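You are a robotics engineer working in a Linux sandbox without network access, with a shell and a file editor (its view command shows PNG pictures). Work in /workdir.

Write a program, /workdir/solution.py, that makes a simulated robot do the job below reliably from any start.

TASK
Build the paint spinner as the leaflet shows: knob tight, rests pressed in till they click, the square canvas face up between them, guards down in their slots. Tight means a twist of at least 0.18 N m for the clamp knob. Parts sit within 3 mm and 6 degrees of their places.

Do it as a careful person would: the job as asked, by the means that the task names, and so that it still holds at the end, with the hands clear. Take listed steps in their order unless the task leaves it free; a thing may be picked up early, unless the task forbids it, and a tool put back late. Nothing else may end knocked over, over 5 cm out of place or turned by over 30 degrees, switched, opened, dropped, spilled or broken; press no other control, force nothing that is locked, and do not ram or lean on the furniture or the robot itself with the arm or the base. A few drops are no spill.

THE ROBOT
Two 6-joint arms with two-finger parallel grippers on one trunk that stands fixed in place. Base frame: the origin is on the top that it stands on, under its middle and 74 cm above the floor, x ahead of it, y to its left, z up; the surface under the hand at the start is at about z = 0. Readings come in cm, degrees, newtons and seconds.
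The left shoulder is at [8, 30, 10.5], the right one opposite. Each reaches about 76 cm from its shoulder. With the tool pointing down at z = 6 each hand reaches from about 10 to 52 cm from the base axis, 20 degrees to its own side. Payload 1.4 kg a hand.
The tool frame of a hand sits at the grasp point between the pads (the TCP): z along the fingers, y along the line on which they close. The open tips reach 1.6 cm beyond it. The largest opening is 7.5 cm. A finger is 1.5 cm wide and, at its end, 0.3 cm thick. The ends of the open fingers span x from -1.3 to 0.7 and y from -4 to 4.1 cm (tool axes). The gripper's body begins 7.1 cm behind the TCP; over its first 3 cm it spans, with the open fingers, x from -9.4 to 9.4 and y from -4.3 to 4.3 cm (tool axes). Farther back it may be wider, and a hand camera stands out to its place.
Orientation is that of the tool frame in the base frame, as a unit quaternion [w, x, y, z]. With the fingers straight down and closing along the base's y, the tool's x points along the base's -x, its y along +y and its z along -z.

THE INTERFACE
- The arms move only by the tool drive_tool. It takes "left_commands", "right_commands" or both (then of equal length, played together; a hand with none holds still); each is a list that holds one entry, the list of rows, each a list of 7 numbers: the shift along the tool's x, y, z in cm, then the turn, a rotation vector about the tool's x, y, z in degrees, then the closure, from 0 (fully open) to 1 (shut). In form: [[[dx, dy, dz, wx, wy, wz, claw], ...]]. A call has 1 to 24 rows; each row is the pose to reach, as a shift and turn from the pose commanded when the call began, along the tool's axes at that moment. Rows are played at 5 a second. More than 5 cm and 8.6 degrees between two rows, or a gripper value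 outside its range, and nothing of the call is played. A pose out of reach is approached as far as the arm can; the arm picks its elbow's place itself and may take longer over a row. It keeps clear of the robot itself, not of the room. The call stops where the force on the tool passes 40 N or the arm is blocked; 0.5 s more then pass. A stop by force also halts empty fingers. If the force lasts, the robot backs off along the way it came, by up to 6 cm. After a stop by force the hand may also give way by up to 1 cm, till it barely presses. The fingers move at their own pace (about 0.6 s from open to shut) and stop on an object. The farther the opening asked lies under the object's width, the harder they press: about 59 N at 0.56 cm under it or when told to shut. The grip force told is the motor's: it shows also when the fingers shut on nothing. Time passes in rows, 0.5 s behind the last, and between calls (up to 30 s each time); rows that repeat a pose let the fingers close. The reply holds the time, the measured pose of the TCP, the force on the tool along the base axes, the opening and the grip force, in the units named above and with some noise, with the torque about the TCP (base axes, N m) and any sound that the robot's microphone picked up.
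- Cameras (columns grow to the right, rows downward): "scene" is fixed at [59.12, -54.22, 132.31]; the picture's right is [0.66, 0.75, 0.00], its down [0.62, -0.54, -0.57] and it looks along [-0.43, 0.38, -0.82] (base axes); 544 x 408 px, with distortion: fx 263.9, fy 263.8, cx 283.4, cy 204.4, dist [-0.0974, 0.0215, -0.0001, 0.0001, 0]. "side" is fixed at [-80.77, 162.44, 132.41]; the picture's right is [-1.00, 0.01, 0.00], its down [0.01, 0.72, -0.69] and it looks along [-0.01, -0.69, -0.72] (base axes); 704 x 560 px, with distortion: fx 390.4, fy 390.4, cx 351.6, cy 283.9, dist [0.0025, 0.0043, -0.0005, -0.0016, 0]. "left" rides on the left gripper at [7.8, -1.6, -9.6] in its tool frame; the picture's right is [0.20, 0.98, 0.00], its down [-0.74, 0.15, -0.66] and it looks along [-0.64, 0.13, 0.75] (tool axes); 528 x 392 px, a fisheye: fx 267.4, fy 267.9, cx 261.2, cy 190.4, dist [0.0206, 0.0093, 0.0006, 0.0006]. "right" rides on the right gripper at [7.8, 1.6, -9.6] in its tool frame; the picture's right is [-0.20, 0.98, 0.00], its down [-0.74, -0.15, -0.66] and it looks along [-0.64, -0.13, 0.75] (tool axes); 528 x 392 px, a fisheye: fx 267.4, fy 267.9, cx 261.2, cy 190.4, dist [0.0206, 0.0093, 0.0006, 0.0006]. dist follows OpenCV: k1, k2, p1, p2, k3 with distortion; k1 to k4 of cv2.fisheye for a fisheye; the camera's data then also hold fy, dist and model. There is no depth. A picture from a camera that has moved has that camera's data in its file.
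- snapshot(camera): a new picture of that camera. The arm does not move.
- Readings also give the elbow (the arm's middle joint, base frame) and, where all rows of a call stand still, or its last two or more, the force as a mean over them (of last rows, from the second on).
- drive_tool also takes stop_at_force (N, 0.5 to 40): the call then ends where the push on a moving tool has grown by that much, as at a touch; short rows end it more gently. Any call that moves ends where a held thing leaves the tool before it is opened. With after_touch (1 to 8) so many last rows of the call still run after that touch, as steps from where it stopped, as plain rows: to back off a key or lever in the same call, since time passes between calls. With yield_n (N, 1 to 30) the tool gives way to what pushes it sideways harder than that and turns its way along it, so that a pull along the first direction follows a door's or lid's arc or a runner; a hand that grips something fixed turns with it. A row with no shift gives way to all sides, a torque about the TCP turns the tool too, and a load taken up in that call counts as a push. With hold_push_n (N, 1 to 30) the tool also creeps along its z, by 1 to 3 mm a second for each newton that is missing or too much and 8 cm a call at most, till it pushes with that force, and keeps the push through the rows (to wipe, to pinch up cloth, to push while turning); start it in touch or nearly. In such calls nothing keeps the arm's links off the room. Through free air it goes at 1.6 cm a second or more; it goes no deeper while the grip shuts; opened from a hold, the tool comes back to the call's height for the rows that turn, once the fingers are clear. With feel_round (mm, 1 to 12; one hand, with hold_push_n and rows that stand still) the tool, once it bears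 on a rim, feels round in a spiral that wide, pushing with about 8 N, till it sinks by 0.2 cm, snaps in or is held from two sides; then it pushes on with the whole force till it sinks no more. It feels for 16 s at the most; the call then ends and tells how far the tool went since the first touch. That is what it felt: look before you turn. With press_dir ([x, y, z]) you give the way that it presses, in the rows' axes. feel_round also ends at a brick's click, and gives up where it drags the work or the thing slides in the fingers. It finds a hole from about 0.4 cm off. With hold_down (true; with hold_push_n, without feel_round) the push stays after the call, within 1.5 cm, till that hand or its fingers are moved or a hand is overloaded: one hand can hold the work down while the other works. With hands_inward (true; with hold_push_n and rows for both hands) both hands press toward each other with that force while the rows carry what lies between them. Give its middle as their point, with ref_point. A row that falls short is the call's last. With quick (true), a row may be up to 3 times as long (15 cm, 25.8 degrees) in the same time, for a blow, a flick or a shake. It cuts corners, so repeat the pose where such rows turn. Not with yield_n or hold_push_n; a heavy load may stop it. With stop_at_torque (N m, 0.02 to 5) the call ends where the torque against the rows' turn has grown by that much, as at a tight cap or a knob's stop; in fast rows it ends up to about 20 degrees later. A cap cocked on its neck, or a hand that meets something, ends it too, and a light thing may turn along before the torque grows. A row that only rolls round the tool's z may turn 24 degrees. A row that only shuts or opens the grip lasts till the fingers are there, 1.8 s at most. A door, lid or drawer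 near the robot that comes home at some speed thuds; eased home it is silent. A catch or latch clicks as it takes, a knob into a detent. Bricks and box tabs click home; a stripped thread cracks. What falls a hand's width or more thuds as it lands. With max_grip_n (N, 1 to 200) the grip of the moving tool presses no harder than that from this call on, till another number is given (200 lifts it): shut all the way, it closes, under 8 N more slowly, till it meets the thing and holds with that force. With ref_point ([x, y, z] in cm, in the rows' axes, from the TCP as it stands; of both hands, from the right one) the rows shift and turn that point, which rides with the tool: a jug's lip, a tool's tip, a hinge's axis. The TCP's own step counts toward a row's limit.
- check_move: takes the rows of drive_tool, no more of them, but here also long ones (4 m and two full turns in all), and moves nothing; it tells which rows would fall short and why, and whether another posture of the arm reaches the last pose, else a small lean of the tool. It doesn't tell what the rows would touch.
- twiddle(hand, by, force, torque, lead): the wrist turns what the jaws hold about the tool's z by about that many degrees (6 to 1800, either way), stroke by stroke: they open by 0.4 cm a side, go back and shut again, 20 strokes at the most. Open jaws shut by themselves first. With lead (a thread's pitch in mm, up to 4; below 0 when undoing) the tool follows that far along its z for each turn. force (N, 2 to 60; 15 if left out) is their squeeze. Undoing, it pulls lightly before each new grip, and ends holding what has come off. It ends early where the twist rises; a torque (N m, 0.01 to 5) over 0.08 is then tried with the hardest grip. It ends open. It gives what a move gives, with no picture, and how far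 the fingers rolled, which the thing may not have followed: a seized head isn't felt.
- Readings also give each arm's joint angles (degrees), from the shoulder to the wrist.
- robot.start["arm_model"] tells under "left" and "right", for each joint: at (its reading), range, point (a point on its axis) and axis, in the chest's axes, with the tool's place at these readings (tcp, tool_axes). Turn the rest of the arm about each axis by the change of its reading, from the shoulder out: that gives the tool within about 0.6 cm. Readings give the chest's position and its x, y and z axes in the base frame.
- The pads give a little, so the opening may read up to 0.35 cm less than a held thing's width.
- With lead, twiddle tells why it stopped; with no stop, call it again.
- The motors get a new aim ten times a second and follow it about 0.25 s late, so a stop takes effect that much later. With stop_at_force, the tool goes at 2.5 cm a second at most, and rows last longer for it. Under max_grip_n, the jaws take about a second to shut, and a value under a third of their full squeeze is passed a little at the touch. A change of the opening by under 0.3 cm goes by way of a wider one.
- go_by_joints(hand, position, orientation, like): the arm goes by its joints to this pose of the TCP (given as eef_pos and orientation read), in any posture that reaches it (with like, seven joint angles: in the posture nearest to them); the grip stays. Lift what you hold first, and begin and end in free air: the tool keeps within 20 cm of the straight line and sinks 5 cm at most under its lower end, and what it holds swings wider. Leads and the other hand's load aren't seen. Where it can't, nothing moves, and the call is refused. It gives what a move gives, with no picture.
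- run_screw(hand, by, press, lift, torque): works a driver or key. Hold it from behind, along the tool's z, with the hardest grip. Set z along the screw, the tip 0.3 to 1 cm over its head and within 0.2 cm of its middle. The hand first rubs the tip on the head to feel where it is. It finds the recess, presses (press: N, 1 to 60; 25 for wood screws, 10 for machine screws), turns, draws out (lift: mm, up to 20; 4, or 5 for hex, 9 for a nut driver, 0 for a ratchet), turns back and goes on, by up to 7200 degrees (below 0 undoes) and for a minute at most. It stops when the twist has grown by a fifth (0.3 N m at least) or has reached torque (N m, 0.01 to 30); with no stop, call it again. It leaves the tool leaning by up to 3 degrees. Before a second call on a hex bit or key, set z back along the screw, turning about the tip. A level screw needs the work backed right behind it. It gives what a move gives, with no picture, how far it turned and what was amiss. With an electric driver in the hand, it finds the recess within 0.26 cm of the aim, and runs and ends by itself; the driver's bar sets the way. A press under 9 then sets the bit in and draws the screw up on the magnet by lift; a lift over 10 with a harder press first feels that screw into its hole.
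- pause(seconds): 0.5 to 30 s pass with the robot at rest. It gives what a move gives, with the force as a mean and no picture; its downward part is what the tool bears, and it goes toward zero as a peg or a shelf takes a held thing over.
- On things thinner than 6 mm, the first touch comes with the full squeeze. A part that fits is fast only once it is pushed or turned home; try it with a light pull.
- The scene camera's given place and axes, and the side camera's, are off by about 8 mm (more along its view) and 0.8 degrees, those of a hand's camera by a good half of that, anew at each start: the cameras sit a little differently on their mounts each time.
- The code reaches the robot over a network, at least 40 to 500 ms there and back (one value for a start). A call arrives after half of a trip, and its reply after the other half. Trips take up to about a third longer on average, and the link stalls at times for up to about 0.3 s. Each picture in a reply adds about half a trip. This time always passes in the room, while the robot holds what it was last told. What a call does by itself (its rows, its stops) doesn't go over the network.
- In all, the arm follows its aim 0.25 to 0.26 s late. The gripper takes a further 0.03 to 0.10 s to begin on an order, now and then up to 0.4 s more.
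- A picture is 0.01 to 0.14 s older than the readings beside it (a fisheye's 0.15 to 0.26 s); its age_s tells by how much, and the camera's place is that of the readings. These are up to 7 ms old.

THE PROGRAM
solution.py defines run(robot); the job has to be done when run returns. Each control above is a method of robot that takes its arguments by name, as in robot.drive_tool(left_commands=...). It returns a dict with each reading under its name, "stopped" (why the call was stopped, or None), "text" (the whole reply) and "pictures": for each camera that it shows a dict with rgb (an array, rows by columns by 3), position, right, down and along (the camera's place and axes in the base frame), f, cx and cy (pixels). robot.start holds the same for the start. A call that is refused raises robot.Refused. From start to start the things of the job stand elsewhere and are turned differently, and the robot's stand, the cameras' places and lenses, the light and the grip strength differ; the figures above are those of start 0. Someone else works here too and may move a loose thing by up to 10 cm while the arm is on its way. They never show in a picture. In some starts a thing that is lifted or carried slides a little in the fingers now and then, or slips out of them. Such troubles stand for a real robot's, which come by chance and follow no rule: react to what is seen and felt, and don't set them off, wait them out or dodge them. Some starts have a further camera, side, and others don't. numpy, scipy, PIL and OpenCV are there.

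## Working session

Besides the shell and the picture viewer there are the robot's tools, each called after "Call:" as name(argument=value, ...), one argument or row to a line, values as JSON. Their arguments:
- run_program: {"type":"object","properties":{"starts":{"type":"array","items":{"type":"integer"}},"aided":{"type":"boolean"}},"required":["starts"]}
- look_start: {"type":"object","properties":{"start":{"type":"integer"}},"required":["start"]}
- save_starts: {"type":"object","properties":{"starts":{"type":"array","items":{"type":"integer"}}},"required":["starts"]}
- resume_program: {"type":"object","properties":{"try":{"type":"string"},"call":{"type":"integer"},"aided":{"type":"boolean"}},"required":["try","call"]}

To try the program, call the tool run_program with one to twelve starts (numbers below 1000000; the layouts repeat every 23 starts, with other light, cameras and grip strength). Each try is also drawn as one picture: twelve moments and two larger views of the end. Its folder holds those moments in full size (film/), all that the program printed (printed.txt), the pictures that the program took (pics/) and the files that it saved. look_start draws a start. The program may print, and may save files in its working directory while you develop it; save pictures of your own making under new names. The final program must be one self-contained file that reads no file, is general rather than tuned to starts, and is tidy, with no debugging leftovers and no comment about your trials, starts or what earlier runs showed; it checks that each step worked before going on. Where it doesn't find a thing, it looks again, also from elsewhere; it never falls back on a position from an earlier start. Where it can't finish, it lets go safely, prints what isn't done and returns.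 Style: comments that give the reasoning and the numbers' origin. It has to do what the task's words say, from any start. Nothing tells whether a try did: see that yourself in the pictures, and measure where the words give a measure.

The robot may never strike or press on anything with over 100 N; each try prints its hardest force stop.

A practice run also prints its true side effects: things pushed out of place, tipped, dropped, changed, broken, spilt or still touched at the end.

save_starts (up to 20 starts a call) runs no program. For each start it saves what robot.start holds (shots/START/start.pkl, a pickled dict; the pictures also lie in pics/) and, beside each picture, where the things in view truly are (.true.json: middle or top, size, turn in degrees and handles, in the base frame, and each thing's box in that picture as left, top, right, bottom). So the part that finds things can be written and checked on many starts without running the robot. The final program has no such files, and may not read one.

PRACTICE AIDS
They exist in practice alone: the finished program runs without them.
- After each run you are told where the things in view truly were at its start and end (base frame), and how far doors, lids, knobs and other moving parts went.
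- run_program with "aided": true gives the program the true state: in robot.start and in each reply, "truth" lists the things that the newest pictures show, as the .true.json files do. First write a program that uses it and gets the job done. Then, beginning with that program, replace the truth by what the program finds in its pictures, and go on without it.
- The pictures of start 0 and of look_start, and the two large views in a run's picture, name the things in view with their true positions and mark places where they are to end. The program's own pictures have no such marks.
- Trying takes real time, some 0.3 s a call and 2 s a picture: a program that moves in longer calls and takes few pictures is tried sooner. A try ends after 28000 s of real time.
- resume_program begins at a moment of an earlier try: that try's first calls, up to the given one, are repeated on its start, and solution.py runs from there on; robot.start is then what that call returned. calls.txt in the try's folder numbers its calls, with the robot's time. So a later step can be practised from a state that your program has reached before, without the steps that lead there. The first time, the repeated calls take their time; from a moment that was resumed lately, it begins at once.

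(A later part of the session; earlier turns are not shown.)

```bash
cd /workdir && cat dev/src/40_parts.py
```

```text
# --------------------------------------------------------------- the parts

def ramp(value, low, high):
    return np.clip((value - low) / (high - low), 0, 1)


# How much a colour is like a part's, from r = ln(red / green), b = ln(blue / green) and the
# brightness. The limits lie between the part under glare and the wood of bench and board.
WOOD = np.array([0.14, -0.25])
TINTS = {
    "wood": lambda r, b, light: ramp(np.hypot(r - WOOD[0], 0.8 * (b - WOOD[1] + 0.03)), 0.14, 0.09),
    "red": lambda r, b, light: ramp(np.minimum(r + 2 * b, r - 2.5 * b), 0.02, 0.18),
    "orange": lambda r, b, light: ramp(np.minimum(r + 0.5 * b - 0.15, -b - 0.12), 0, 0.12),
    "yellow": lambda r, b, light: ramp(np.minimum(-b - r - 0.22, 4 * r), 0, 0.22),
    "blue": lambda r, b, light: ramp(np.minimum(b, 0.25 - r), 0.15, 0.28),
    "teal": lambda r, b, light: ramp(-r - 2 * np.abs(b + 0.05), 0.08, 0.25),
    "pale": lambda r, b, light: ramp(np.abs(b - r + 0.04), 0.22, 0.1) * ramp(light, 50, 90),
    "brown": lambda r, b, light: ramp(r, 0.19, 0.27) * ramp(np.abs(r + b + 0.1), 0.35, 0.25),
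    "white": lambda r, b, light: ramp(b - r, -0.22, -0.08) * ramp(light, 110, 170),
    "black": lambda r, b, light: ramp(b - r, -0.28, -0.14) * ramp(b - r, 0.2, 0.08) * ramp(light, 160, 120)}


def ring(radius, z, x=0.0):
    angles = np.linspace(0, 2 * np.pi, 28, endpoint=False)
    return np.c_[np.cos(angles), np.sin(angles), 0 * angles] * radius / np.cos(np.pi / 28) + [x, 0, z]


def lathe(*profile):
    return np.vstack([ring(radius, z) for radius, z in profile])


class Kind:
    """A kind of part. Its origin is the middle of its body's underside; `size` is that body's and
    `pins` are (radius, from, to) of what stands out along z. It is recognised by the outline of
    convex `pieces` of one tint, with `holes` as (rim, the way that it faces in z). It stands at
    one of the `levels`: mostly on the bench, or 1.2 cm higher on the board or on one of the arms."""

    def __init__(self, name, count, size, tint, pieces, holes=(), pins=(), turns=None, reversible=False,
                 levels=(0, 1.2)):
        self.name, self.count, self.size, self.tint = name, count, np.array(size), tint
        self.pieces, self.holes, self.pins = pieces, holes, pins
        self.turns, self.reversible, self.levels = turns, reversible, levels
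        self.is_round = turns is None
        self.middle = self.size[2] / 2 * UP

    def outline(self, eye):
        """Points along the outline as seen from `eye` (all in the part's frame), the outline's
        direction there, with the part on its right, and whether it is that of a hole."""
        along = unit(self.middle - eye)
        right = unit(np.cross(along, [0.01, 0.02, 1]))
        axes = np.array([right, np.cross(along, right), along])

        def flat(points):
            p = (points - eye) @ axes.T
            return (p[:, :2] / np.maximum(p[:, 2:], 0.5)).astype(np.float32)

        shapes = self.pieces + [rim for rim, way in self.holes if way * unit(eye - rim[0])[2] > 0.3]
        hulls = [shape[cv2.convexHull(flat(shape), returnPoints=False)[:, 0]] for shape in shapes]
        found = []
        for number, hull in enumerate(hulls):
            is_hole = number >= len(self.pieces)
            sides = np.roll(hull, -1, 0) - hull
            counts = np.maximum(np.ceil(norm(sides) / 0.5), 3 if len(hull) < 9 else 1).astype(int)
            side = np.repeat(np.arange(len(hull)), counts)
            share = (np.arange(len(side)) - (np.cumsum(counts) - counts)[side] + 0.5) / counts[side]
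            points = hull[side] + share[:, None] * sides[side]
            keep = np.ones(len(points), bool)
            for other in [] if is_hole else hulls[:number] + hulls[number + 1:len(self.pieces)]:
                corners = flat(other)
                edges, offsets = unit(np.roll(corners, -1, 0) - corners), flat(points)[:, None] - corners
                keep &= (edges[:, 0] * offsets[..., 1] - edges[:, 1] * offsets[..., 0]).min(1) < -0.002
            found.append(np.c_[points, unit(sides[side]) * (-1 if is_hole else 1), np.full(len(side), is_hole)][keep])
        found = np.vstack(found)
        return found[:, :3], found[:, 3:6], found[:, 6] > 0

    def balls(self):
        """The part as balls (x, y, z, radius), for keeping it clear while it is carried."""
        radius = np.clip(self.size.min() / 2, 0.2, 0.8)
        reach = self.size / 2 - radius
        centres = grid(*[np.linspace(-r, r, int(np.ceil(r / 1.3)) + 1) for r in reach])
        if self.is_round:
            centres[:, :2] = unit(centres[:, :2]) * reach[0]
        pins = [(0, 0, z, r) for r, low, high in self.pins for z in (low + r, high - r)]
        return np.array([(*(centre + self.middle), radius) for centre in centres] + pins)

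    def resting(self, point, axis, level):
        """The pose of a round part over `point` that touches the ground at `level`, its axis as given."""
        slant = np.arccos(np.clip(axis[2], -1, 1))
        height = level + self.size[0] / 2 * np.sin(slant) + self.middle[2] * abs(axis[2])
        return upright([*point[:2], height], heading(axis)) @ turn(1, np.degrees(slant)) @ shift(-self.middle)

    def turned_over(self, pose):
        return pose @ shift(2 * self.middle) @ turn(0, 180)


# Sizes as measured in close pictures from the hands.
HOLE_AT = 7.08
END_HOLES = [(ring(0.32, 1.2, x), 1) for x in (-HOLE_AT, HOLE_AT)]
ARM_ENDS = [grid([1.35 * s, 8.4 * s], [-1.3, 1.3], [0, 1.2]) for s in (-1, 1)]
BEARING = Kind("bearing", 2, (2.6, 2.6, 0.8), "red", [ring(1.105, 0.8)], [(ring(0.767, 0.8), 1)], reversible=True)
SPACER = Kind("spacer", 1, (1.75, 1.75, 1.4), "yellow", [lathe((0.87, 0), (0.87, 1.4))],
              [(ring(0.535, 1.4), 1)], reversible=True)
HUB = Kind("hub", 1, (4, 4, 3.6), "pale", [ring(2, 3.6), lathe((0.4, 3.6), (0.4, 6.1))], pins=[(0.4, 3.6, 6.2)])
BLACK_ARM = Kind("black arm", 1, (16.8, 2.6, 1.2), "black", ARM_ENDS + [grid([-1.35, 1.35], [-1.3, 1.3], [0, 0.6])],
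                 END_HOLES + [(ring(0.44, 0.6), 1)], turns=2)
ORANGE_ARM = Kind("orange arm", 1, (16.8, 2.6, 1.2), "orange",
                  ARM_ENDS + [grid([-1.35, 1.35], [-1.3, 1.3], [0.6, 1.2])], END_HOLES + [(ring(0.44, 1.2), 1)], turns=2)
KNOB = Kind("knob", 1, (3.15, 3.15, 1.9), "blue", [lathe((1.57, 0), (1.57, 1.68), (1.33, 1.9))], [(ring(0.45, 0), -1)])
REST = Kind("rest", 4, (2.8, 2.8, 1.6), "yellow", [lathe((1.4, 0), (1.4, 1.6)), lathe((0.5, 1.6), (0.5, 2.1), (0.27, 2.8))],
            pins=[(0.3, -0.9, 0), (0.5, 1.6, 2.8)])
CANVAS = Kind("canvas", 1, (12.7, 12.7, 1.8), "teal", [grid([-6.35, 6.35], [-6.35, 6.35], [0, 1.8])], turns=4,
              levels=[3.3])
GUARD = Kind("guard", 4, (21.6, 0.4, 13), "white", [grid([-10.3, 10.3], [-0.2, 0.2], [13])], turns=2, levels=[1])
BOARD = Kind("board", 1, (17.5, 17.5, 1.2), "brown", [grid([-8.73, 8.73], [-8.73, 8.73], [0, 1.2])], turns=4, levels=[0])
KINDS = [GUARD, CANVAS, BOARD, ORANGE_ARM, BLACK_ARM, HUB, REST, KNOB, BEARING, SPACER]


def trace(kind, pose, view, reach, screens=()):
    """Looks for the part's edges within `reach` pixels of where `pose` puts them. Returns the
    outline's points, their normals in the picture, how far out the edges lie, how well each one
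    fits, and the share of the outline that shows."""
    eye = place(inverse(pose), view.eye)
    face = kind.turned_over(np.eye(4)) if kind.reversible and eye[2] < kind.middle[2] else np.eye(4)
    points, directions, is_hole = kind.outline(place(face, eye))
    points, directions = place(face, points), directions @ face[:3, :3].T
    keep = view.shows(place(pose, points))
    for solid in screens:
        keep &= ~solid.hides(view.eye, place(pose, points))
    if keep.sum() < 8:
        return None
    points, directions, is_hole = points[keep], directions[keep], is_hole[keep, None]
    at = view.pixels(place(pose, points))
    tangents = unit(view.pixels(place(pose, points + 0.01 * directions)) - at)
    normals = np.c_[tangents[:, 1], -tangents[:, 0]]
    # Profiles across the outline in quarter pixels; a side's colour is taken 1.5 px off the edge.
    steps = np.arange(-int(4 * reach) - 6, int(4 * reach) + 7) / 4
    colours = sample(view.smooth, at[:, None] + steps[:, None] * normals[:, None]).astype(np.float32) / 64
    like, light = view.likeness(kind.tint, colours), colours.mean(2) + 20
    if kind is BEARING:
        # Its red seal lies between steel rings that may be dark or glaring, so only redness counts.
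        colours = colours @ np.array([[1], [-1.7], [0.7]], np.float32) * 2
    slope = (4 * norm(ndimage.gaussian_filter1d(colours, 2.5, axis=1, order=1, mode="nearest"))
             / light.mean(1, keepdims=True))[:, 6:-6]
    drop = np.clip(like[:, :-12] - like[:, 12:], 0, 1)
    darker = ramp(light[:, :-12] / light[:, 12:], 1.03, 1.3)
    expected = np.maximum(drop, np.where(is_hole, darker * (kind is not BEARING), 0.4 * like[:, :-12]))
    steps, rows = steps[6:-6], np.arange(len(points))
    best = (np.sqrt(slope) * (0.2 + expected) * (1 - 0.5 * (steps / reach) ** 2)).argmax(1)
    # The tint tells which edge it is, and the steepest slope nearby where exactly that lies.
    best = np.where(np.abs(steps - steps[best, None]) <= 1, slope, 0).argmax(1)
    merit = ramp(slope[rows, best], 0.01, 0.06) * (0.15 + 0.85 * ramp(expected[rows, best], 0, 0.6))
    return points, normals, steps[best], merit, keep.mean()


def fit_part(kind, pose, views, spread, reaches=(5, 3, 2), screens=()):
    """Moves a part's outline onto its edges in one or more pictures. `spread` says how far it may be
    from `pose`: cm along and degrees about its own axes. Returns the pose, and from 0 to 1 how well
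    it fits. Of several cameras each may be off by its `doubt`, and blur may swell an outline."""
    start, slips = pose, np.zeros((len(views), 4))
    prior = np.r_[spread, np.ravel([[view.doubt if len(views) > 1 else 1e-3] * 3 + [0.3] for view in views])]
    about = shift(kind.middle)
    for reach in (*reaches, 0):
        moved = np.r_[untwist(inverse(start @ about) @ pose @ about), slips.ravel()]
        information, gradient = np.diag(prior ** -2), moved / prior ** 2
        score, weight = 0.0, 1e-6
        for i, view in enumerate(views):
            seen = shift(slips[i, :3]) @ pose
            traced = trace(kind, seen, view, reach or 2.5, screens)
            if traced is None:
                continue
            points, normals, offsets, merit, shown = traced
            score += shown * np.mean(merit / (1 + (offsets / 1.2) ** 4))
            weight += shown
            moves = view.pixels(place(seen, points + 0.01 * np.eye(4, 3)[:, None]))
            pulls = ((moves[:3] - moves[3]) * normals).sum(2).T / 0.01
            jac = np.zeros((len(points), len(prior)))
            jac[:, :6] = np.c_[pulls, np.radians(np.cross(points - kind.middle, pulls))]
            jac[:, 6 + 4 * i:10 + 4 * i] = np.c_[pulls @ pose[:3, :3].T, np.ones(len(points))]
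            misses, noise = offsets - slips[i, 3], 0.3 * max(reach, 1)
            trust = merit / (noise ** 2 + 0.36 * misses ** 2)
            information += jac.T @ (jac * trust[:, None])
            gradient -= jac.T @ (misses * trust)
        if reach:
            step = -np.linalg.solve(information, gradient)
            pose = pose @ about @ twist(step[:6]) @ inverse(about)
            slips += step[6:].reshape(-1, 4)
    return pose, score / weight - 0.015 * np.sum((moved / prior)[6:] ** 2) / (4 * len(views) + 1)


PLAN_SCALE = 3


def plan_of(views, tint, xs, ys, z, screens=()):
    """How much the ground at height z has a tint, as the mean of the pictures that show it."""
    points = grid(xs, ys, [z])
    total, weights = np.zeros(len(points)), np.full(len(points), 5.0)
    for view in views:
        near = np.flatnonzero(norm(points - view.eye) < min(60, 2.2 * (view.eye[2] - z)))
        near = near[view.shows(points[near])]
        for solid in screens:
            near = near[~solid.hides(view.eye, points[near])]
        columns, rows = np.round(view.pixels(points[near])).astype(int).T
        weight = np.minimum(view.focal[0] / norm(points[near] - view.eye), 12) ** 2
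        total[near] += weight * view.likeness(tint, view.smooth[rows, columns] / np.float32(64))
        weights[near] += weight
    return (total / weights).reshape(len(xs), -1).astype(np.float32), weights.reshape(len(xs), -1) > 6


def likely_places(kind, views, low, high, count, screens=(), taken=()):
    """Upright poses outside the solids `taken` at which the pictures show a patch of the part's tint
    and size, best first."""
    xs, ys = (np.arange(a, b, 1 / PLAN_SCALE) for a, b in zip(low, high))
    half = np.abs(kind.pieces[0][:, :2]).max(0)
    span = np.arange(-int((norm(half) + 1.3) * PLAN_SCALE), int((norm(half) + 1.3) * PLAN_SCALE) + 1) / PLAN_SCALE
    options, responses = [], []
    for level in kind.levels:
        plan = plan_of(views, kind.tint, xs, ys, level + kind.pieces[0][:, 2].mean(), screens)[0]
        for yaw in [0] if kind.is_round else np.arange(0, 360 / kind.turns, 2 if kind is GUARD else 4):
            body = Solid(turn(2, yaw), [*half, 9], kind.is_round)
            gap = body.distance(grid(span, span, [0])).reshape(len(span), -1)
            inside, around = gap < 0.05, (gap > 0.5) & (gap < 1.3)
            stencil = inside / inside.sum() - around / around.sum()
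            responses.append(cv2.filter2D(plan, -1, stencil, borderType=cv2.BORDER_REPLICATE))
            options.append((level, yaw))
    best, which = np.max(responses, 0), np.argmax(responses, 0)
    for solid in taken:
        best[solid.distance(grid(xs, ys, [solid.pose[2, 3]])).reshape(best.shape) < 0.4] = 0
    poses = []
    while len(poses) < count and best.max() > 0.03:
        i, j = np.unravel_index(best.argmax(), best.shape)
        level, yaw = options[which[i, j]]
        poses.append(upright([xs[i], ys[j], level], yaw))
        best[Solid(poses[-1], [*half, 9]).distance(grid(xs, ys, [0])).reshape(best.shape) < 1.2] = 0
    return poses
```

```bash
cd /workdir && cat dev/src/50_bench.py
```

```text
# ------------------------------------------------------------ looking round

class Thing:
    """One part, and how well its pictures fitted."""
    numbers = itertools.count(100)

    def __init__(self, kind, pose, score):
        self.kind, self.pose, self.score = kind, pose, score
        self.name = f"{kind.name} {next(self.numbers)}"
        self.is_sure = self.is_built_in = False

    @property
    def middle(self):
        return place(self.pose, self.kind.middle)


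class Bench:
    """What is known of the bench, its walls and the things on it, and how to learn more."""

    def __init__(self, robot):
        self.robot = robot
        # Until the bench has been looked over, all that is lower than the guards counts as
        # taken, and the walls as standing just beyond where the hands start.
        self.solids = {
            "bench": Solid.spanning([-200, -200, -50], [200, 200, 0]),
            "unseen": Solid.spanning([14, -200, 0], [200, 200, 14.5]),
            "camera mast": Solid.spanning([-14, -5.5, 0], [5.5, 5.5, 70]),
            "leaflets": Solid.spanning([53, -200, 0], [200, 200, 200])}
        self.left, self.right = self.arms = [Arm(robot, hand, self.solids) for hand in SIDE]
        self.left.other, self.right.other = self.right, self.left
        self.set_wall(self.right.tool()[1, 3] - 9)
        self.views, self.base, self.fingers = [], None, {}
        self.things, self.mistaken, self.last_seen = [], [], {}
        self.sightings = {arm: [] for arm in self.arms}
        self.rng = np.random.default_rng(1)

    def set_wall(self, y):
        self.wall_y = y
        self.solids["side wall"] = Solid.spanning([-200, -300, 0], [200, y, 200])

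    def look(self, arm):
        self.views.append(arm.look())
        return self.views[-1]

    def raise_hands(self):
        """Straight up first, since a hand may start between two guards. The wrist's stop
        allows that height only with the tool leaning outward."""
        for arm in self.arms:
            tool = arm.tool()
            toward = heading(tool[:3, 3] - arm.foot)
            arm.straight(shift([*tool[:2, 3], 21]) @ hand_down(heading(-tool[:3, 0]), 24, toward), 1.5)
            arm.travel(self.parking(arm))

    def parking(self, arm):
        """Folded up over its own shoulder and turned aside, as far as the wall allows."""
        swing = 25 if arm is self.left else -np.clip(1.8 * (arm.foot[1] - self.wall_y - 14), 0, 45)
        return np.array([swing, -25, 90, 80, 0, 0.0])

    def park(self, arm):
        if np.abs(arm.aim - self.parking(arm)).max() > 3:
            arm.travel(self.parking(arm))

    def go(self, arm, q, opening=None, rest=0, then=()):
        """Travels to a posture. The other arm gives way first, if it is near that or the ones to follow."""
        if arm.other.gap_to(*arm.balls(np.array([q, *then]))).min() < 3:
            self.park(arm.other)
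        way = arm.find_way(q, opening, 2.5)
        if not way:
            self.park(arm.other)
        arm.travel(q, opening, rest, way)

    def measure_hand(self, arm):
        for lean in (0, -25, 25):
            if lean:
                arm.travel(self.parking(arm) + [0, 0, 0, -15, 0, lean])
            self.fingers[arm] = measure_fingers(self.look(arm))
            if self.fingers[arm]:
                arm.errors[MOUNT_ERROR] = self.fingers[arm][0]
                return
        raise Trouble(f"the {arm.hand} camera does not show its fingers")

    def viewpoints(self, arm, count=5000):
        """Random postures that are well clear of everything and look down, with their cameras."""
        q = self.rng.uniform([-100, -35, 25, 35, -50, -114], [100, 55, 125, 86, 50, 114], (count, 6))
        cameras = arm.tool(q) @ arm.mount()
        good = place(cameras, [0, -0.4, 0.9])[:, 2] - cameras[:, 2, 3] < -0.65
        q, cameras = q[good], cameras[good]
        good = (arm.clearance(q, 0.5) > 2.5) & (arm.tool(q)[:, 2, 3] > 11)
        return q[good], cameras[good]

    @staticmethod
    def sharpness(view, cameras, points):
        """Pixels to the cm on level ground, in the foreshortened direction; 0 where not shown."""
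        sight = cameras[..., None, :3, 3] - points
        return view.shows(points, cameras) * view.focal[0] * sight[..., 2] / norm(sight) ** 2

    def look_over(self, arm, points, wanted):
        """Takes the picture that best covers `points`, each weighed by `wanted`."""
        q, cameras = self.viewpoints(arm)
        sharp = self.sharpness(self.narrow_view[arm], cameras, points)
        gain = np.clip((sharp - 4) / 3, 0, 1) @ wanted / (1 + np.abs(q - arm.q).max(1) / 300)
        arm.travel(q[gain.argmax()], 0.5, 2)
        return self.look(arm)

    def find_base(self, arm):
        points = grid([32, 38, 44], np.arange(-34, 10, 4), [TRAY_Z])
        wanted = np.ones(len(points))
        for _ in range(8):
            view = self.look_over(arm, points, wanted)
            guess = guess_base(view)
            sighting = guess is not None and sight_base(view, guess, (3, 5), 9)
            if sighting:
                pose = view.pose @ sighting.seen
                self.sightings[arm].append(sighting)
                return upright(pose[:3, 3] * [1, 1, 0], heading(pose[:3, 0]))
            wanted[view.shows(points)] *= 0.4
        raise Trouble("the spinner base is not to be seen")

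    def calibrate_arm(self, arm):
        """Looks at the base from seven postures, as unlike each other as can be."""
        is_known, sightings = self.base is not None, self.sightings[arm]
        if not is_known:
            self.base = self.find_base(arm)
        taken = [arm.q]
        for _ in range(14):
            q, cameras = self.viewpoints(arm, 12000)
            good = (self.sharpness(self.narrow_view[arm], cameras, place(self.base, MARK_POINTS)) - 3).clip(0, 3).sum(1)
            q = q[good >= min(0.85 * good.max(), np.sort(good)[-25])]
            unlike = norm((q[:, None] - taken) * [2, 1, 1, 1.5, 1.5, 0.7]).min(1)
            taken.append(q[(unlike - 0.15 * np.abs(q - arm.q).max(1)).argmax()])
            arm.travel(taken[-1], 0.5, 3)
            view = self.look(arm)
            guess = self.base if len(sightings) >= 3 else guess_base(view)
            sighting = guess is not None and sight_base(view, guess, (3, 5), 8)
            if sighting:
                sightings.append(sighting)
                self.base = calibrate(arm, self.fingers[arm], sightings, self.base, is_known)
            if len(sightings) == 7:
                break
        if len(sightings) < 4:
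            raise Trouble(f"the {arm.hand} camera does not make out the base")
        for view in self.views:
            view.update_pose()
        arm.colour_cast = measure_colour_cast([s.view for s in sightings], self.base)

    def get_ready(self):
        self.raise_hands()
        self.narrow_view = {}
        for arm in (self.right, self.left):
            self.measure_hand(arm)
            self.narrow_view[arm] = View(self.robot.start["pictures"][arm.hand], arm, arm.q)
            self.narrow_view[arm].clear = self.narrow_view[arm].clear_of_hand(0.5)

    # The room

    def find_wall(self):
        """The side wall is no nearer than the bench's wood has been seen to go."""
        ys = np.arange(self.wall_y + 8, -130, -1.0)
        wood = plan_of(self.views, "wood", np.arange(0, 55.0), ys, 0)[0]
        is_bench = ndimage.maximum_filter1d((wood > 0.6).sum(0) >= 10, 3, origin=-1)
        self.set_wall(min(self.wall_y, ys[is_bench.argmin()] + 1.5))

    def find_leaflets(self):
        """Leaflets lean back by about 30 degrees wherever the far side of the bench shows no wood.
        Their feet are in one line, where the wood gives way to paper, 18 cm before the wall."""
        xs, ys = np.arange(44, 66, 0.5), np.arange(self.wall_y, 90, 1.0)
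        wood, seen = plan_of(self.views, "wood", xs, ys, 0, self.screens())
        paper = plan_of(self.views, "white", xs, ys, 0, self.screens())[0]
        is_bare = ~ndimage.binary_opening((wood[xs > 58] > 0.5).mean(0) < 0.4, np.ones(10))
        evidence = ((wood - paper) * seen)[:, ~is_bare].sum(1)
        foot = min(xs[np.cumsum(evidence + 1).argmax()], 58)
        del self.solids["leaflets"]
        self.solids["back wall"] = Solid.spanning([foot + 17, -200, 0], [200, 200, 200])
        for number, (run,) in enumerate(ndimage.find_objects(ndimage.label(~is_bare)[0])):
            self.solids[f"leaflet {number}"] = Solid.spanning(
                [0, ys[run][0] - 2, -1], [25, ys[run][-1] + 2, 32], shift([foot - 0.5, 0, 0]) @ turn(1, 25))

    def add_base(self):
        solids = self.solids
        solids["tray"] = Solid.spanning([-BASE_HALF, -BASE_HALF, 0], [BASE_HALF, BASE_HALF, TRAY_Z], self.base)
        solids["seat"] = Solid(self.base @ shift(UP), [1.5, 1.5, SEAT_Z - 1.15], True)
        solids["pin"] = Solid(self.base @ shift(PIN_TOP / 2 * UP), [0.5, 0.5, PIN_TOP / 2], True)
        for side in range(4):
            frame = self.base @ turn(2, 90 * side)
            solids[f"rim {side}"] = Solid.spanning([11, -BASE_HALF, 0], [BASE_HALF, BASE_HALF, 2.8], frame)
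            solids[f"post {side}"] = Solid.spanning([POST_INNER, POST_INNER, 0], [BASE_HALF, BASE_HALF, POST_TOP], frame)

    def screens(self, but="nothing"):
        """The solids that are large enough to hide a part from a camera."""
        names = ("guard", "canvas", "stand", "post", "rim", "hub", "camera mast")
        return [solid for name, solid in self.solids.items() if name.startswith(names) and not name.startswith(but)]

    def cover(self, arm, count, near=None):
        """Takes pictures of the bench, or of the part of it `near` some places, till all of it has been seen twice."""
        for _ in range(count):
            points = grid(np.arange(4, 60, 3), np.arange(self.wall_y - 5, 42, 3), [0.5])
            times = np.zeros(len(points))
            for view in self.views:
                is_hidden = np.any([solid.hides(view.eye, points) for solid in self.screens()], 0)
                times += ramp(self.sharpness(view, view.pose, points), 4, 7) * np.where(is_hidden, 0.25, 1)
            wanted = np.clip(2 - times, 0, 2) ** 2 * (norm(points - arm.foot) < norm(points - arm.other.foot) + 8)
            if near is not None:
                wanted *= cdist(points[:, :2], near[:, :2]).min(1) < 13
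            if wanted.sum() < (40 if near is None else 8):
                break
            self.park(arm.other)
            self.look_over(arm, points, wanted)
            self.find_wall()

    def survey(self):
        self.get_ready()
        for arm in (self.right, self.left):
            self.park(arm.other)
            self.calibrate_arm(arm)
            self.add_base()
            self.find_wall()
            self.cover(arm, 10 if arm is self.right else 7)
        self.take_stock()

    def take_stock(self):
        for kind in KINDS:
            self.recognise(kind)
        self.find_leaflets()
        guards, canvases = self.loose(GUARD), self.loose(CANVAS)
        if guards:
            middle = np.mean([guard.middle for guard in guards], 0)
            self.solids["stand"] = Solid(upright([*middle[:2], 2], heading(guards[0].pose[:3, 0])), [6.3, 7.7, 2])
        for canvas in canvases:
            self.solids["pedestal"] = Solid(shift([*canvas.middle[:2], 1.6]), [3.1, 3.1, 1.6], True)
        # What else lies about, such as another kit's parts, is flat and is only to be flown over.
        del self.solids["unseen"]
        self.solids["clutter"] = Solid.spanning([-200, -200, -50], [200, 200, 2.2])

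    # The parts

    def loose(self, kind):
        return [thing for thing in self.things if thing.kind is kind and not thing.is_built_in]

    def put(self, thing, pose):
        """Notes where a thing is; with None, that it is no longer there."""
        for name in [name for name in self.solids if name.startswith(thing.name)]:
            del self.solids[name]
        self.things = [other for other in self.things if other is not thing]
        if pose is not None:
            kind, thing.pose = thing.kind, pose
            self.things.append(thing)
            self.solids[thing.name] = Solid(pose @ shift(kind.middle), kind.size / 2, kind.is_round)
            for radius, low, high in kind.pins:
                self.solids[f"{thing.name} {low}"] = Solid(
                    pose @ shift((low + high) / 2 * UP), [radius, radius, (high - low) / 2], True)

    def ground_under(self, point):
        """The height of what a small part over this point would stand on."""
        supports = [solid for name, solid in self.solids.items() if name.startswith(("board", "tray")) or " arm" in name]
        return max([0] + [round(2 * solid.half[2], 1) for solid in supports
                          if solid.distance(np.r_[point[:2], 0.6]) < 0])

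    def best_fit(self, kind, pose, views, reaches):
        """Fits a part standing upright. A round one that fits badly so is tried leaning and lying too."""
        screens, fits = self.screens(kind.name), []
        levels = kind.levels if len(kind.levels) == 1 else {0, self.ground_under(pose[:3, 3]) or 1.2}
        for level, along in grid(sorted(levels), np.arange(-2.4, 2.5, 0.6) if kind is GUARD else [0]):
            start = shift((level - pose[2, 3]) * UP) @ pose @ shift([along, 0, 0])
            fitted, score = fit_part(kind, start, views, [1, 1, 0.02, 0.05, 0.05, 5], reaches, screens)
            hovers = kind.is_round and abs(level - self.ground_under(fitted[:3, 3])) > 0.5
            fits.append((fitted, score - 0.15 * hovers - 0.05 * (level == 1.2 and not kind.is_round)))
        pose, score = max(fits, key=lambda fit: fit[1])
        if kind.is_round and 0.2 < score < 0.8:
            slants = (45, 90) if kind.reversible else (40, 90, 180)
            axes = {tuple(np.round(hand_down(0, 180 - slant, yaw)[:3, 2], 3) + 0) for slant, yaw in grid(slants, range(0, 360, 45))}
            for axis in sorted(axes):
                start = kind.resting(pose[:3, 3], np.array(axis), 0.3 * pose[2, 3])
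                fit = fit_part(kind, start, views, [0.7, 0.7, 0.7, 20, 20, 1], reaches, screens)
                if fit[1] > score + 0.06 and place(fit[0], kind.middle)[2] > kind.middle[2] - 0.2:
                    fits.append(fit)
        pose, score = max(fits, key=lambda fit: fit[1])
        return kind.turned_over(pose) if kind.reversible and tilt(pose) > 90 else pose, score

    def recognise(self, kind):
        """Picks the parts of a kind that are still missing out of the pictures at hand."""
        missing = kind.count - sum(thing.kind is kind for thing in self.things)
        taken = [self.solids[thing.name] for thing in self.things if thing.kind.tint == kind.tint]
        taken += [Solid(shift(point), [1.2, 1.2, 1], True) for other, point in self.mistaken if other is kind]
        found = []
        for pose in likely_places(kind, self.views, (-2, self.wall_y - 2), (66, 46), missing + (9 if kind is SPACER else 3),
                                  self.screens(kind.name), taken):
            face = place(pose, kind.pieces[0].mean(0) * UP)
            views = [view for view in self.views if view.shows(face)
                     and not any(solid.hides(view.eye, face) for solid in self.screens(kind.name))]
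            views.sort(key=lambda view: norm(view.eye - face) / (0.2 + view.shows(place(pose, kind.pieces[0])).mean()))
            found.append(Thing(kind, *self.best_fit(kind, pose, views[:5], (5, 3, 2))))
            if sum(thing.score > 0.8 for thing in found) >= missing:
                break
        for thing in sorted(found, key=lambda thing: -thing.score):
            is_new = all(norm(thing.middle - other.middle) > 1.5 for other in self.things if other.kind is kind)
            if missing and is_new and thing.score > 0.35:
                thing.is_sure = thing.score > 0.78 and tilt(thing.pose) < 5
                self.put(thing, thing.pose)
                missing -= 1
        note(kind.name, *['%.2f%s' % (t.score, '*' * (t in self.things)) for t in found])

    def camera_postures(self, arm, point, near, far, ignore=(), count=5000):
        """Random free postures whose camera has `point` in the open part of its picture."""
        draw = self.rng.uniform
        tools = hand_down(draw(-180, 180, count), draw(0, 75, count), draw(-180, 180, count))
        cameras = tools @ arm.mount()
        in_picture = unit(np.c_[draw(-0.45, 0.45, count), draw(-0.45, -0.3, count), np.ones(count)])
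        rays = (cameras[:, :3, :3] @ in_picture[..., None])[..., 0]
        eyes = point - rays * draw(near, far, (count, 1))
        tools[:, :3, 3] = eyes - cameras[:, :3, 3]
        q = arm.joints_for(tools)
        good = np.flatnonzero(room_in_joints(q) > 3)[:900]
        if len(good):
            good = good[arm.clearance(q[good], 0.5, ignore=ignore) > 2.5]
        return q[good], eyes[good]

    def inspect(self, thing):
        """Three close pictures from unlike sides settle what a thing is and how it lies.
        From straight above, the ceiling light would glare on it."""
        kind, views = thing.kind, []
        arm = min(self.arms, key=lambda arm: norm(thing.middle - arm.foot) + 15 * SIDE[arm.hand])
        q, eyes = self.camera_postures(arm, thing.middle, 13 + kind.size[0] / 2, 30, ["other arm"])
        corners = place(thing.pose, kind.balls()[:, :3])
        cost = norm(eyes - thing.middle) / 5 + np.abs(unit(eyes - thing.middle)[:, 2] - 0.75) * 6
        cost += [10 * np.any([solid.hides(eye, corners) for solid in self.screens(kind.name)], 0).mean() for eye in eyes]
        for _ in range(3 if len(q) else 0):
            best = (cost + np.abs(q - arm.q).max(1) / 150).argmin()
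            cost += 3 * (unit(eyes - thing.middle) @ unit(eyes[best] - thing.middle)).clip(0) ** 2
            self.go(arm, q[best], 0.5, 3)
            views.append(self.look(arm))
        start = upright(thing.middle * [1, 1, 0], heading(thing.pose[:3, 0]))
        pose, thing.score = self.best_fit(kind, start, views, (12, 8, 5, 3, 2))
        thing.is_sure = thing.score > 0.6
        self.put(thing, pose if thing.is_sure else None)
        if not thing.is_sure:
            self.mistaken.append((kind, thing.middle))
        note('inspect', thing.name, thing.score, place(pose, kind.middle), tilt(pose))

    def lose(self, thing, places):
        """A part has gone from its place, so the pictures taken so far no longer count."""
        self.put(thing, None)
        self.views, self.mistaken = [], []
        self.last_seen[thing.kind] = np.array(places)

    def find(self, kind):
        """A loose part of this kind whose place is sure. One that is missing is looked for in the
        pictures at hand, then around where it was last, then all over the bench, and there once more."""
        for search in range(6):
            for thing in sorted(self.loose(kind), key=lambda thing: (not thing.is_sure, -thing.score)):
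                if not thing.is_sure:
                    self.inspect(thing)
                if thing.is_sure:
                    return thing
            if search == 4:
                self.views, self.mistaken = [], []
            if search in (2, 4) or search == 0 and kind in self.last_seen:
                for arm in (self.right, self.left):
                    self.cover(arm, 10 if search else 4, None if search else self.last_seen[kind])
            self.recognise(kind)
        raise Trouble(f"no {kind.name} is to be seen")
```

```bash
cd /workdir && cat dev/src/60_hands.py; cat dev/x/e6.py; cat dev/harness.py dev/build.py
```

```text
# ---------------------------------------------------------------- handling

# The last 2.8 cm of a finger's gripping face, as points (x, z) of the tool frame.
PAD = grid(np.arange(-3, 0.56, 0.05), np.arange(-1.2, 1.61, 0.05))
PAD = PAD[PAD[:, 0] > -0.72 - 0.89 * (1.4 - PAD[:, 1]).clip(0)]
# How far the fingers reach down a part's sides: to 1.5 mm and more above its underside.
BITE = {BEARING: 0.66, SPACER: 1.1, HUB: 1.9, BLACK_ARM: 0.95, ORANGE_ARM: 0.95, KNOB: 1.4, REST: 1.25, GUARD: 2.6}
# How far it is lifted straight: out of its hole or stand and over what lies about.
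LIFT = {GUARD: 6.0, CANVAS: 2.5}
APPROACH = 3.0
NO_LOAD = np.zeros((0, 4))


def symmetries(kind):
    return turn(2, np.arange(0, 360, 15 if kind.is_round else 360 / kind.turns))


def grip_width(kind):
    return kind.size[2 if kind is CANVAS else 1]


def side_grasps(kind):
    """Tool poses that grip a part across its y axis, and what speaks against each. The tool may
    lean about that axis, since the wrist's stop rules out an upright tool far from the shoulder."""
    options = []
    # An arm is held beside its notch, where the other arm is to lie, best with the notch in view.
    places = {0: 0} if kind.is_round else {3: 0, 4.5: 0.4, 6.2: 1, 7.5: 2, -3.4: 1.5, -5.5: 2, -7.4: 3}
    if kind is GUARD:
        places = {x: (x / 6) ** 2 for x in np.arange(-9, 9.1, 1.5)}
    for lean in range(-84, 91, 6):
        tool = hand_down(0, lean)
        pad = PAD @ tool[:3, [0, 2]].T
        low = pad[:, 2].min()
        offset = [-pad[pad[:, 2] < low + BITE[kind], 0].mean(), 0, kind.size[2] - BITE[kind] - low]
        if kind.is_round and not -36 <= lean <= 48:
            offset = kind.middle - place(tool, [-0.15, 0, 1.1])
        options += [(shift([x, 0, 0]) @ shift(offset) @ tool, cost + ((lean - 6) / (45 if kind is GUARD else 22)) ** 2)
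                    for x, cost in places.items()]
    tools, costs = map(np.array, zip(*options))
    return tools, tools, costs


def canvas_grasps():
    """The canvas is wider than the hand opens, so it is gripped by its thickness, beside the middle
    of an edge, where a rest will be. Near the bench the hand has to dip; the canvas then tips by as
    much when the fingers shut. Returns the tool poses before and after that, and their costs."""
    options = []
    for side, (along, slant), roll, dip in itertools.product(
            (-1, 1), [(4, -15), (4, 0), (4.2, 15), (4.6, 30), (5.1, 45)], (-90, 90), range(0, 25, 4)):
        at = upright([-5.1, side * along, 0.9], -side * slant)
        options.append([at @ hand_down(0, 90 - d) @ turn(2, roll) @ shift([0.6, 0, -0.3]) for d in (dip, 0)]
                       + [(dip / 9) ** 2])
    return map(np.array, zip(*options))


class Hold:
    """How a part is to be taken, and then how it sits in the hand."""

    def __init__(self, arm, thing, source, taking, holding, opening, way_out, goal, cost):
        self.arm, self.thing, self.kind, self.source = arm, thing, thing.kind, source
        self.taking, self.holding, self.opening, self.way_out = taking, holding, opening, way_out
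        self.goal, self.cost = goal, cost
        self.in_tool = inverse(holding)
        self.in_camera = inverse(arm.mount()) @ self.in_tool

    @property
    def pose(self):
        return self.arm.tool() @ self.in_tool

    def tool_for(self, pose):
        return pose @ inverse(self.in_tool)


class Hands(Bench):
    """Takes parts up, carries them and brings them over their places."""

    def strain(self, arm, tools, opening, ignore=()):
        """What speaks against each series of tool poses: joints near their stops, things near the
        hand. At a series' first pose the fingertips may all but touch the ground."""
        q = arm.joints_for(tools)
        room = room_in_joints(q).min(-1)
        costs, good = np.full(room.shape, np.inf), room > 2
        if good.any():
            gaps = arm.clearance(q[good], opening, NO_LOAD, ("clutter", "other arm", *ignore))
            costs[good] = np.where(gaps.min(1) > 0.05, 3 * ramp(gaps[:, 1:].min(1), 0.7, 0) ** 2, np.inf)
        return costs + 2 * ramp(room, 9, 2) ** 2 + (np.nan_to_num(q[..., 0, 4:] / [80, 200]) ** 2).sum(-1)

    def way_out(self, thing):
        """The shift that frees a part: straight up, or aslant from under an overhang."""
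        balls, lift = thing.kind.balls(), LIFT.get(thing.kind, 3.0)
        ways = np.array([UP] + [hand_down(0, 180 - slant, yaw)[:3, 2] for slant, yaw in grid([30, 55], range(0, 360, 30))])
        points = place(thing.pose, balls[:, :3]) + ways[:, None, None] * lift * np.array([0.55, 0.8, 1])[:, None, None]
        gaps = np.min([solid.distance(points) - balls[:, 3] for name, solid in self.solids.items()
                       if not name.startswith((thing.name, "clutter", "stand"))], 0).min((1, 2))
        return lift * ways[0 if gaps[0] > 0.35 else gaps.argmax()]

    def plan_hold(self, thing, goals, rise, goal_costs=0.0, arms=None):
        """The best way to take a thing so that the same hand can lower it by `rise` into one of `goals`."""
        kind, best = thing.kind, None
        taking, holding, costs = canvas_grasps() if kind is CANVAS else side_grasps(kind)
        sources = thing.pose @ symmetries(kind)
        if kind.reversible and tilt(thing.pose) > 60:
            sources = np.vstack([sources, kind.turned_over(sources)])
        width, way_out = grip_width(kind), self.way_out(thing)
        for arm in arms or (self.right, self.left):
            at = goals[:, None] @ holding
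            series = [at, shift(0.6 * UP) @ at, at @ shift(-2.5 * UP), shift((rise + 1) * UP) @ at]
            placing = self.strain(arm, np.stack(series, 2), width + 1, [thing.name]) + np.reshape(goal_costs, (-1, 1))
            # The right hand does the work where it can, so that the left one is free to watch.
            later = placing.min(0) + costs + (arm is self.left and kind is not GUARD)
            usable = np.flatnonzero(later < min(later.min() + 9, best.cost if best else np.inf))
            for spare, cost in ((2.2, 0), (1.1, 0.6), (0.6, 2)) if len(usable) else ():
                if best and best.cost < later.min() + cost:
                    break
                at = sources[:, None] @ taking[usable]
                series = [at, shift(0.6 * UP * (kind is not CANVAS)) @ at, at @ shift(-APPROACH / 2 * UP),
                          at @ shift(-APPROACH * UP)]
                total = self.strain(arm, np.stack(series, 2), width + spare) + later[usable] + cost
                good = np.isfinite(total)
                lifted = shift(np.outer([0.5, 1], way_out)) @ at[good][:, None]
                total[good] += 0.5 * self.strain(arm, lifted, width, [thing.name])
                i, j = np.unravel_index(total.argmin(), total.shape)
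                if total[i, j] < (best.cost if best else np.inf):
                    best = Hold(arm, thing, sources[i], taking[usable[j]], holding[usable[j]], width + spare,
                                way_out, goals[placing[:, usable[j]].argmin()], total[i, j])
        return best

    def sight_loose(self, hold, reach):
        """Where the part lies as this hand's camera sees it, which cancels the errors of the hand's pose."""
        kind, view, screens = hold.kind, hold.arm.look(), self.screens(hold.kind.name)
        slant = 0.02 if tilt(hold.source) < 5 else 2
        spread = [0.5, 0.5, 0.02 if slant < 1 else 0.5, slant, slant, 0.01 if kind.is_round else 3]
        starts = [shift([x, y, 0]) @ hold.source for x, y in grid(*[[0, -reach, reach]] * 2)]
        pose, score = max((fit_part(kind, start, [view], spread, (8, 5, 3, 2), screens) for start in starts),
                          key=lambda fit: fit[1] - 0.05 * norm(fit[0][:3, 3] - hold.source[:3, 3]))
        # One picture tells little of the distance, so the part is slid along the line of sight to its known height.
        sight = place(pose, kind.middle) - view.eye
        if slant > 1:
            pose = shift(sight * (place(hold.source, kind.middle) - view.eye - sight)[2] / sight[2]) @ pose
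        note('sight', kind.name, score, pose[:3, 3] - hold.source[:3, 3])
        if score < 0.45:
            raise Lost(f"the {kind.name} is no longer where it was")
        hold.source = pose

    def take(self, hold):
        arm, kind, width = hold.arm, hold.kind, grip_width(hold.kind)
        tool = hold.source @ hold.taking
        self.go(arm, arm.joints_for(tool @ shift(-APPROACH * UP)), hold.opening, 3, [arm.joints_for(tool)])
        arm.accept_position()
        self.sight_loose(hold, 0.5)
        for _ in range(3):
            tool = hold.source @ hold.taking
            arm.straight(tool, 0.7, 3)
            arm.settle(tool, UP, 0.1, 2)
            self.sight_loose(hold, 0.25)
            if norm(place(hold.source @ hold.taking, UP) - place(arm.tool(), UP)) < 0.25:
                break
        found = inverse(hold.source) @ arm.tool()
        if abs(arm.grip(0, 40) - width + 0.1) > 0.4:
            raise Lost(f"the fingers shut to {arm.width} cm on the {kind.name}")
        # The pads centre the part and square it between them; along them it stays as it was found.
        off = untwist(inverse(hold.taking) @ found) * [1, 0, 1, 0, 1, 0]
        hold.in_tool = inverse(hold.holding @ twist(off))
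        hold.in_camera = inverse(arm.mount()) @ hold.in_tool
        note('gripped', arm.width, off)
        self.put(hold.thing, None)
        balls = kind.balls()
        arm.load = np.c_[place(hold.in_tool, balls[:, :3]), balls[:, 3]]
        arm.straight(shift(hold.way_out) @ arm.tool(arm.aim), 0.8, 1)
        self.check_grip(hold)

    @staticmethod
    def check_grip(hold):
        if abs(hold.arm.width - grip_width(hold.kind) + 0.1) > min(0.4, grip_width(hold.kind) / 2):
            raise Lost(f"the {hold.kind.name} has slipped from the fingers")

    def look_anchored(self, arm):
        """A picture whose camera pose is set right by the marks on the tray, if it shows enough of them."""
        view = arm.look()
        sighting = sight_base(view, self.base)
        if sighting:
            note('anchor', arm.hand, sighting.marks, place(self.base @ inverse(sighting.seen) @ inverse(view.pose), self.base[:3, 3] + 6 * UP) - self.base[:3, 3] - 6 * UP)
            view.pose, view.doubt = self.base @ inverse(sighting.seen), 0.04
        return view

    def post_watcher(self, arm, points):
        """Puts a hand where its camera sees `points` past the other hand, and from another side than that does."""
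        middle, screens = points.mean(0), self.screens() + [arm.other]
        marks = place(self.base, MARK_POINTS)
        other_sight = unit((arm.other.tool() @ arm.other.mount())[:3, 3] - middle)
        q, eyes = self.camera_postures(arm, middle, 24, 50)
        q, eyes = np.vstack([arm.q, q]), np.vstack([(arm.tool() @ arm.mount())[:3, 3], eyes])
        merit = (norm(np.cross(unit(eyes - middle), other_sight)) - norm(eyes - middle) / 40
                 - 0.7 * unit(eyes - middle)[:, 2] ** 2 - np.abs(q - arm.q).max(1) / 600
                 - 2 * ramp(arm.other.gap_to(*arm.balls(q)), 8, 3))
        merit[0] += 0.35
        for i, camera in enumerate(arm.tool(q) @ arm.mount()):
            shown = self.narrow_view[arm].shows(points, camera)
            sharp = ramp(self.sharpness(self.narrow_view[arm], camera, marks), 2.5, 5)
            for wanted, worth in ((points, 2 * shown), (marks, 1.2 * sharp)):
                merit[i] += np.mean(worth * ~np.any([screen.hides(eyes[i], wanted) for screen in screens], 0))
        if merit.argmax():
            arm.travel(q[merit.argmax()], 0.5, 3)

    def sight_held(self, hold, views):
        """Measures how the part sits in the hand; views[0] is that hand's own."""
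        kind, start = hold.kind, views[0].pose @ hold.in_camera
        across = np.abs(hold.in_tool[1, :3])
        spread = np.r_[0.4 - 0.25 * across, 1 + 3 * across] * [1, 1, 1, 1, 1, 0.01 if kind.is_round else 1]
        pose, score = fit_part(kind, start, views, spread, (8, 5, 3, 2, 1.5), self.screens() + [hold.arm])
        note('held', kind.name, score, untwist(inverse(start) @ pose))
        hold.in_camera, hold.in_tool = inverse(views[0].pose) @ pose, inverse(hold.arm.tool()) @ pose
        return score

    def bring(self, hold, pose, step=0.8, mouth=(0, 0, 0)):
        """Moves the held part to a pose in free air, with its point `mouth` exactly over its place."""
        hold.arm.straight(hold.tool_for(pose), step, 3)
        hold.arm.settle(hold.tool_for(pose), place(hold.in_tool, mouth))

    def carry(self, hold, rise):
        """Carries the part to `rise` above its goal and has both cameras look at it there."""
        arm, hover = hold.arm, shift(rise * UP) @ hold.goal
        self.go(arm, arm.joints_for(hold.tool_for(shift(UP) @ hover)), None, 2, [arm.joints_for(hold.tool_for(hold.goal))])
        self.check_grip(hold)
        arm.accept_position()
        self.bring(hold, hover)
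        self.post_watcher(arm.other, place(hover, hold.kind.pieces[0][::len(hold.kind.pieces[0]) // 14 + 1]))

TN={'bearing':'ball bearing','spacer':'brass spacer','hub':'spinner hub','black arm':'black spinner arm','orange arm':'orange spinner arm','knob':'clamp knob','rest':'canvas rest','canvas':'square canvas','guard':'splash guard'}
def tell(b,*kinds):
    tb=REC.truth['spinner base'][-1]; B=inverse(upright([*tb['centre'][:2],0],tb['yaw']+90)); out=''
    for kind in kinds:
      for t in REC.last_truth:
        p=place(B,np.array(t['centre']))
        if t['name']==TN[kind.name] and norm(p[:2])<13: out+=' | %s %s %s y%d t%d'%(kind.name[:3],p[:2].round(1),t['foot_top_z'],t['yaw']-tb['yaw']-90,t['tilt'])
    return out
def rel(b,P): return untwist(inverse(b.base)@P)[:3],'t%.1f y%.1f'%(tilt(P),heading((inverse(b.base)@P)[:3,0]))
def sense(arm): return 'F',arm.force.round(0),'M',arm.reply[arm.hand+'_wrist_torque'][2],'w',arm.width
def run(robot):
    b=Hands(robot); b.survey(); top=SEAT_Z; cross=None
    for kind,z,rise in ((BEARING,2.5,3.1),(SPACER,3.3,2.3),(BEARING,4.7,.9),(HUB,2.5,3.1),(BLACK_ARM,None,2.6),(ORANGE_ARM,None,2.0),(KNOB,None,1.4),(REST,None,.9)):
        z=z or top+1.2*(kind in (KNOB,REST))
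        goals=b.base@shift(z*UP)@symmetries(HUB); gc=0
        if kind is BLACK_ARM: gc=(wrap(heading(goals[:,:3,0])-heading(b.base[:3,3]-b.right.foot)-45,90)/15)**2
        if kind is ORANGE_ARM: goals=upright(goals[0,:3,3],cross+90)@symmetries(kind)
        if kind is REST:
            t=[t for t in REC.last_truth if t['name']==TN['black arm']][0]; tb=REC.truth['spinner base'][-1]
            holes=b.base@turn(2,t['yaw']-tb['yaw']-90+np.arange(4)*90)@shift([HOLE_AT,0,z]); goals=holes[norm(holes[:,:3,3]-b.right.foot).argmin()]@symmetries(kind)
        for att in range(4):
            th=b.find(kind); h=b.plan_hold(th,goals,rise+1,gc); arm=h.arm; note('==',th.name,arm.hand,h.cost,h.taking[:3,2],h.opening)
            try:
                b.take(h); b.carry(h,rise+.8+.6*(kind is ORANGE_ARM)); break
            except Lost as e:
                note('LOST',str(e)[:60]); arm.load=NO_LOAD; b.lose(th,[th.middle,arm.tool()[:3,3]]); arm.straight(shift(2*UP)@arm.tool(),1,0)
        for i in range(2):
            V=[b.look_anchored(arm),b.look_anchored(arm.other)]; b.sight_held(h,V); note('seen',*rel(b,h.pose),tell(b,kind))
            b.bring(h,shift((rise+.35)*UP)@h.goal)
        for d in ([rise-.6,0,-.5,-1.3]+[-2.2,-3]*(kind is REST) if kind is not KNOB else [rise-.4,rise-.9]):
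            st=arm.straight(h.tool_for(shift(d*UP)@h.goal),.35,3); note('down to',z+d,*rel(b,h.pose),*sense(arm),tell(b,kind))
            if st or (d>0 and h.pose[2,3]>z+d+.4): break
        if kind is KNOB:
            axis=shift(b.base[:3,3]); T=arm.tool(); press=.4
            for stroke in range(9):
                A=np.arange(-200,201,5.); Q=arm.joints_for(axis@turn(2,A)@inverse(axis)@T); ok=(room_in_joints(Q)>3)&(arm.clearance(Q,4.4,NO_LOAD,['hub','orange','black'])>.5)
                lab=ndimage.label(ok)[0]; A=A[lab==lab[40]]; a0=min(A.max(),A.min()+150) if stroke else 0; a1=max(A.min(),a0-150); note('stroke',a0,a1)
                if stroke:
                    arm.straight(T,.5); arm.grip(4.4); arm.load=NO_LOAD
                    arm.follow(arm.paced(arm.joints_for(axis@turn(2,np.linspace(0,a0,30))@inverse(axis)@T),2),2); arm.grip(0,40)
                    note(' regrip',arm.tool()[2,3],arm.width,tell(b,KNOB,BLACK_ARM))
                st=arm.follow(arm.paced(arm.joints_for(shift(-press*UP)@axis@turn(2,np.linspace(a0,a1,30))@inverse(axis)@T),2),2,stop_at_torque=.3)
                note(' turned',arm.tool()[2,3],*sense(arm),tell(b,KNOB,BLACK_ARM,HUB),REC.truth['spinner base'][-1]['yaw'])
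                got=wrap(heading(arm.tool()[:3,0])-heading(T[:3,0]))
                T=shift((arm.tool()[2,3]+.1-T[2,3])*UP)@axis@turn(2,got)@inverse(axis)@T
                if st: break
        else: arm.straight(shift(.1*UP)@h.tool_for(shift((h.pose[2,3]-z)*UP)@h.goal),.5,2); note('eased',*rel(b,h.pose),*sense(arm))
        P=h.pose; arm.grip(grip_width(kind)+1.4); arm.load=NO_LOAD; arm.straight(shift((rise+2)*UP)@arm.tool(arm.aim),.8,3); arm.accept_position()
        V=[b.look_anchored(arm),b.look_anchored(arm.other)]; P,s=fit_part(kind,P,V,[.3,.3,.5,2,2,5],(8,5,3,2),b.screens(kind.name)+[arm]); note('set',s,*rel(b,P),tell(b,kind))
        th.is_built_in=True; b.put(th,P)
        if kind is HUB: top=P[2,3]+3.6
        if kind is BLACK_ARM: cross=heading(P[:3,0])

# ======================= development harness (not in the final program)
import pickle as _pk, time as _tm, traceback as _tb
np.set_printoptions(precision=2, suppress=True, linewidth=170)
class Rec:
    def __init__(s, robot):
        s._r = robot; s.start = robot.start; s.Refused = robot.Refused; s.log = []; s.truth = {}; s.time = 0; s.n = 0; s.last_truth = []; s.real = {}
        s._note('start', {}, robot.start)
    def _note(s, n, k, r):
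        s.time = r.get('time', s.time)
        if r.get('truth'):
            s.last_truth = r['truth']
            for t in r['truth']:
                L = s.truth.setdefault(t['name'], [])
                L[:] = [u for u in L if norm(np.subtract(u['centre'], t['centre'])) > 1.5] + [t]
        c = dict(r); c['pictures'] = {h: dict(p, rgb=cv2.imencode('.png', p['rgb'])[1]) for h, p in r.get('pictures', {}).items()}
        s.log.append((n, k, c))
    def __getattr__(s, n):
        def f(**k):
            t = _tm.time(); s.n += 1
            try: r = getattr(s._r, n)(**k)
            except s._r.Refused as e:
                s.log.append((n, k, {'refused': str(e)})); raise
            s.real[n] = s.real.get(n, 0) + _tm.time() - t
            s._note(n, k, r)
            if r.get('stopped'): note('stopped:', r['stopped'][:150])
            for l in r.get('text', '').split('\n'):
                if n != 'snapshot' and not l.startswith(('time', 'left_', 'right_', 'chest', 'head', 'stopped', 'left joints', 'right joints', 'hardest', 'stops so')): note('text:', l[:300])
            return r
        return f
REC = None
def note(*a): print('[%d %.0fs]' % (REC.n, REC.time) if REC else '', *[round(float(x), 2) if isinstance(x, (float, np.floating)) else x for x in a], file=_NOTES, flush=True)
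import sys as _sys
_NOTES = _sys.stdout
_run = run
def run(robot):
    global REC, _NOTES
    live = not hasattr(type(robot), 'is_replay')
    if live: _NOTES = open('notes.txt', 'w')
    REC = Rec(robot); t = _tm.time(); c = _tm.process_time()
    try: _run(REC)
    except Exception:
        if not live: raise
        print(_tb.format_exc().splitlines()[-1][-150:]); note(_tb.format_exc())
    note('real', round(_tm.time() - t), 'cpu', round(_tm.process_time() - c), {k: round(v) for k, v in REC.real.items()})
    if live: _pk.dump(REC.log, open('log.pkl', 'wb'))
import glob,sys
src=''.join(open(f).read() for f in sorted(glob.glob('/workdir/dev/src/*.py')))
for f in sys.argv[1:]: src+='\n'+open(f).read()
src+=open('/workdir/dev/harness.py').read()
compile(src,'solution.py','exec'); open('/workdir/solution.py','w').write(src)
```

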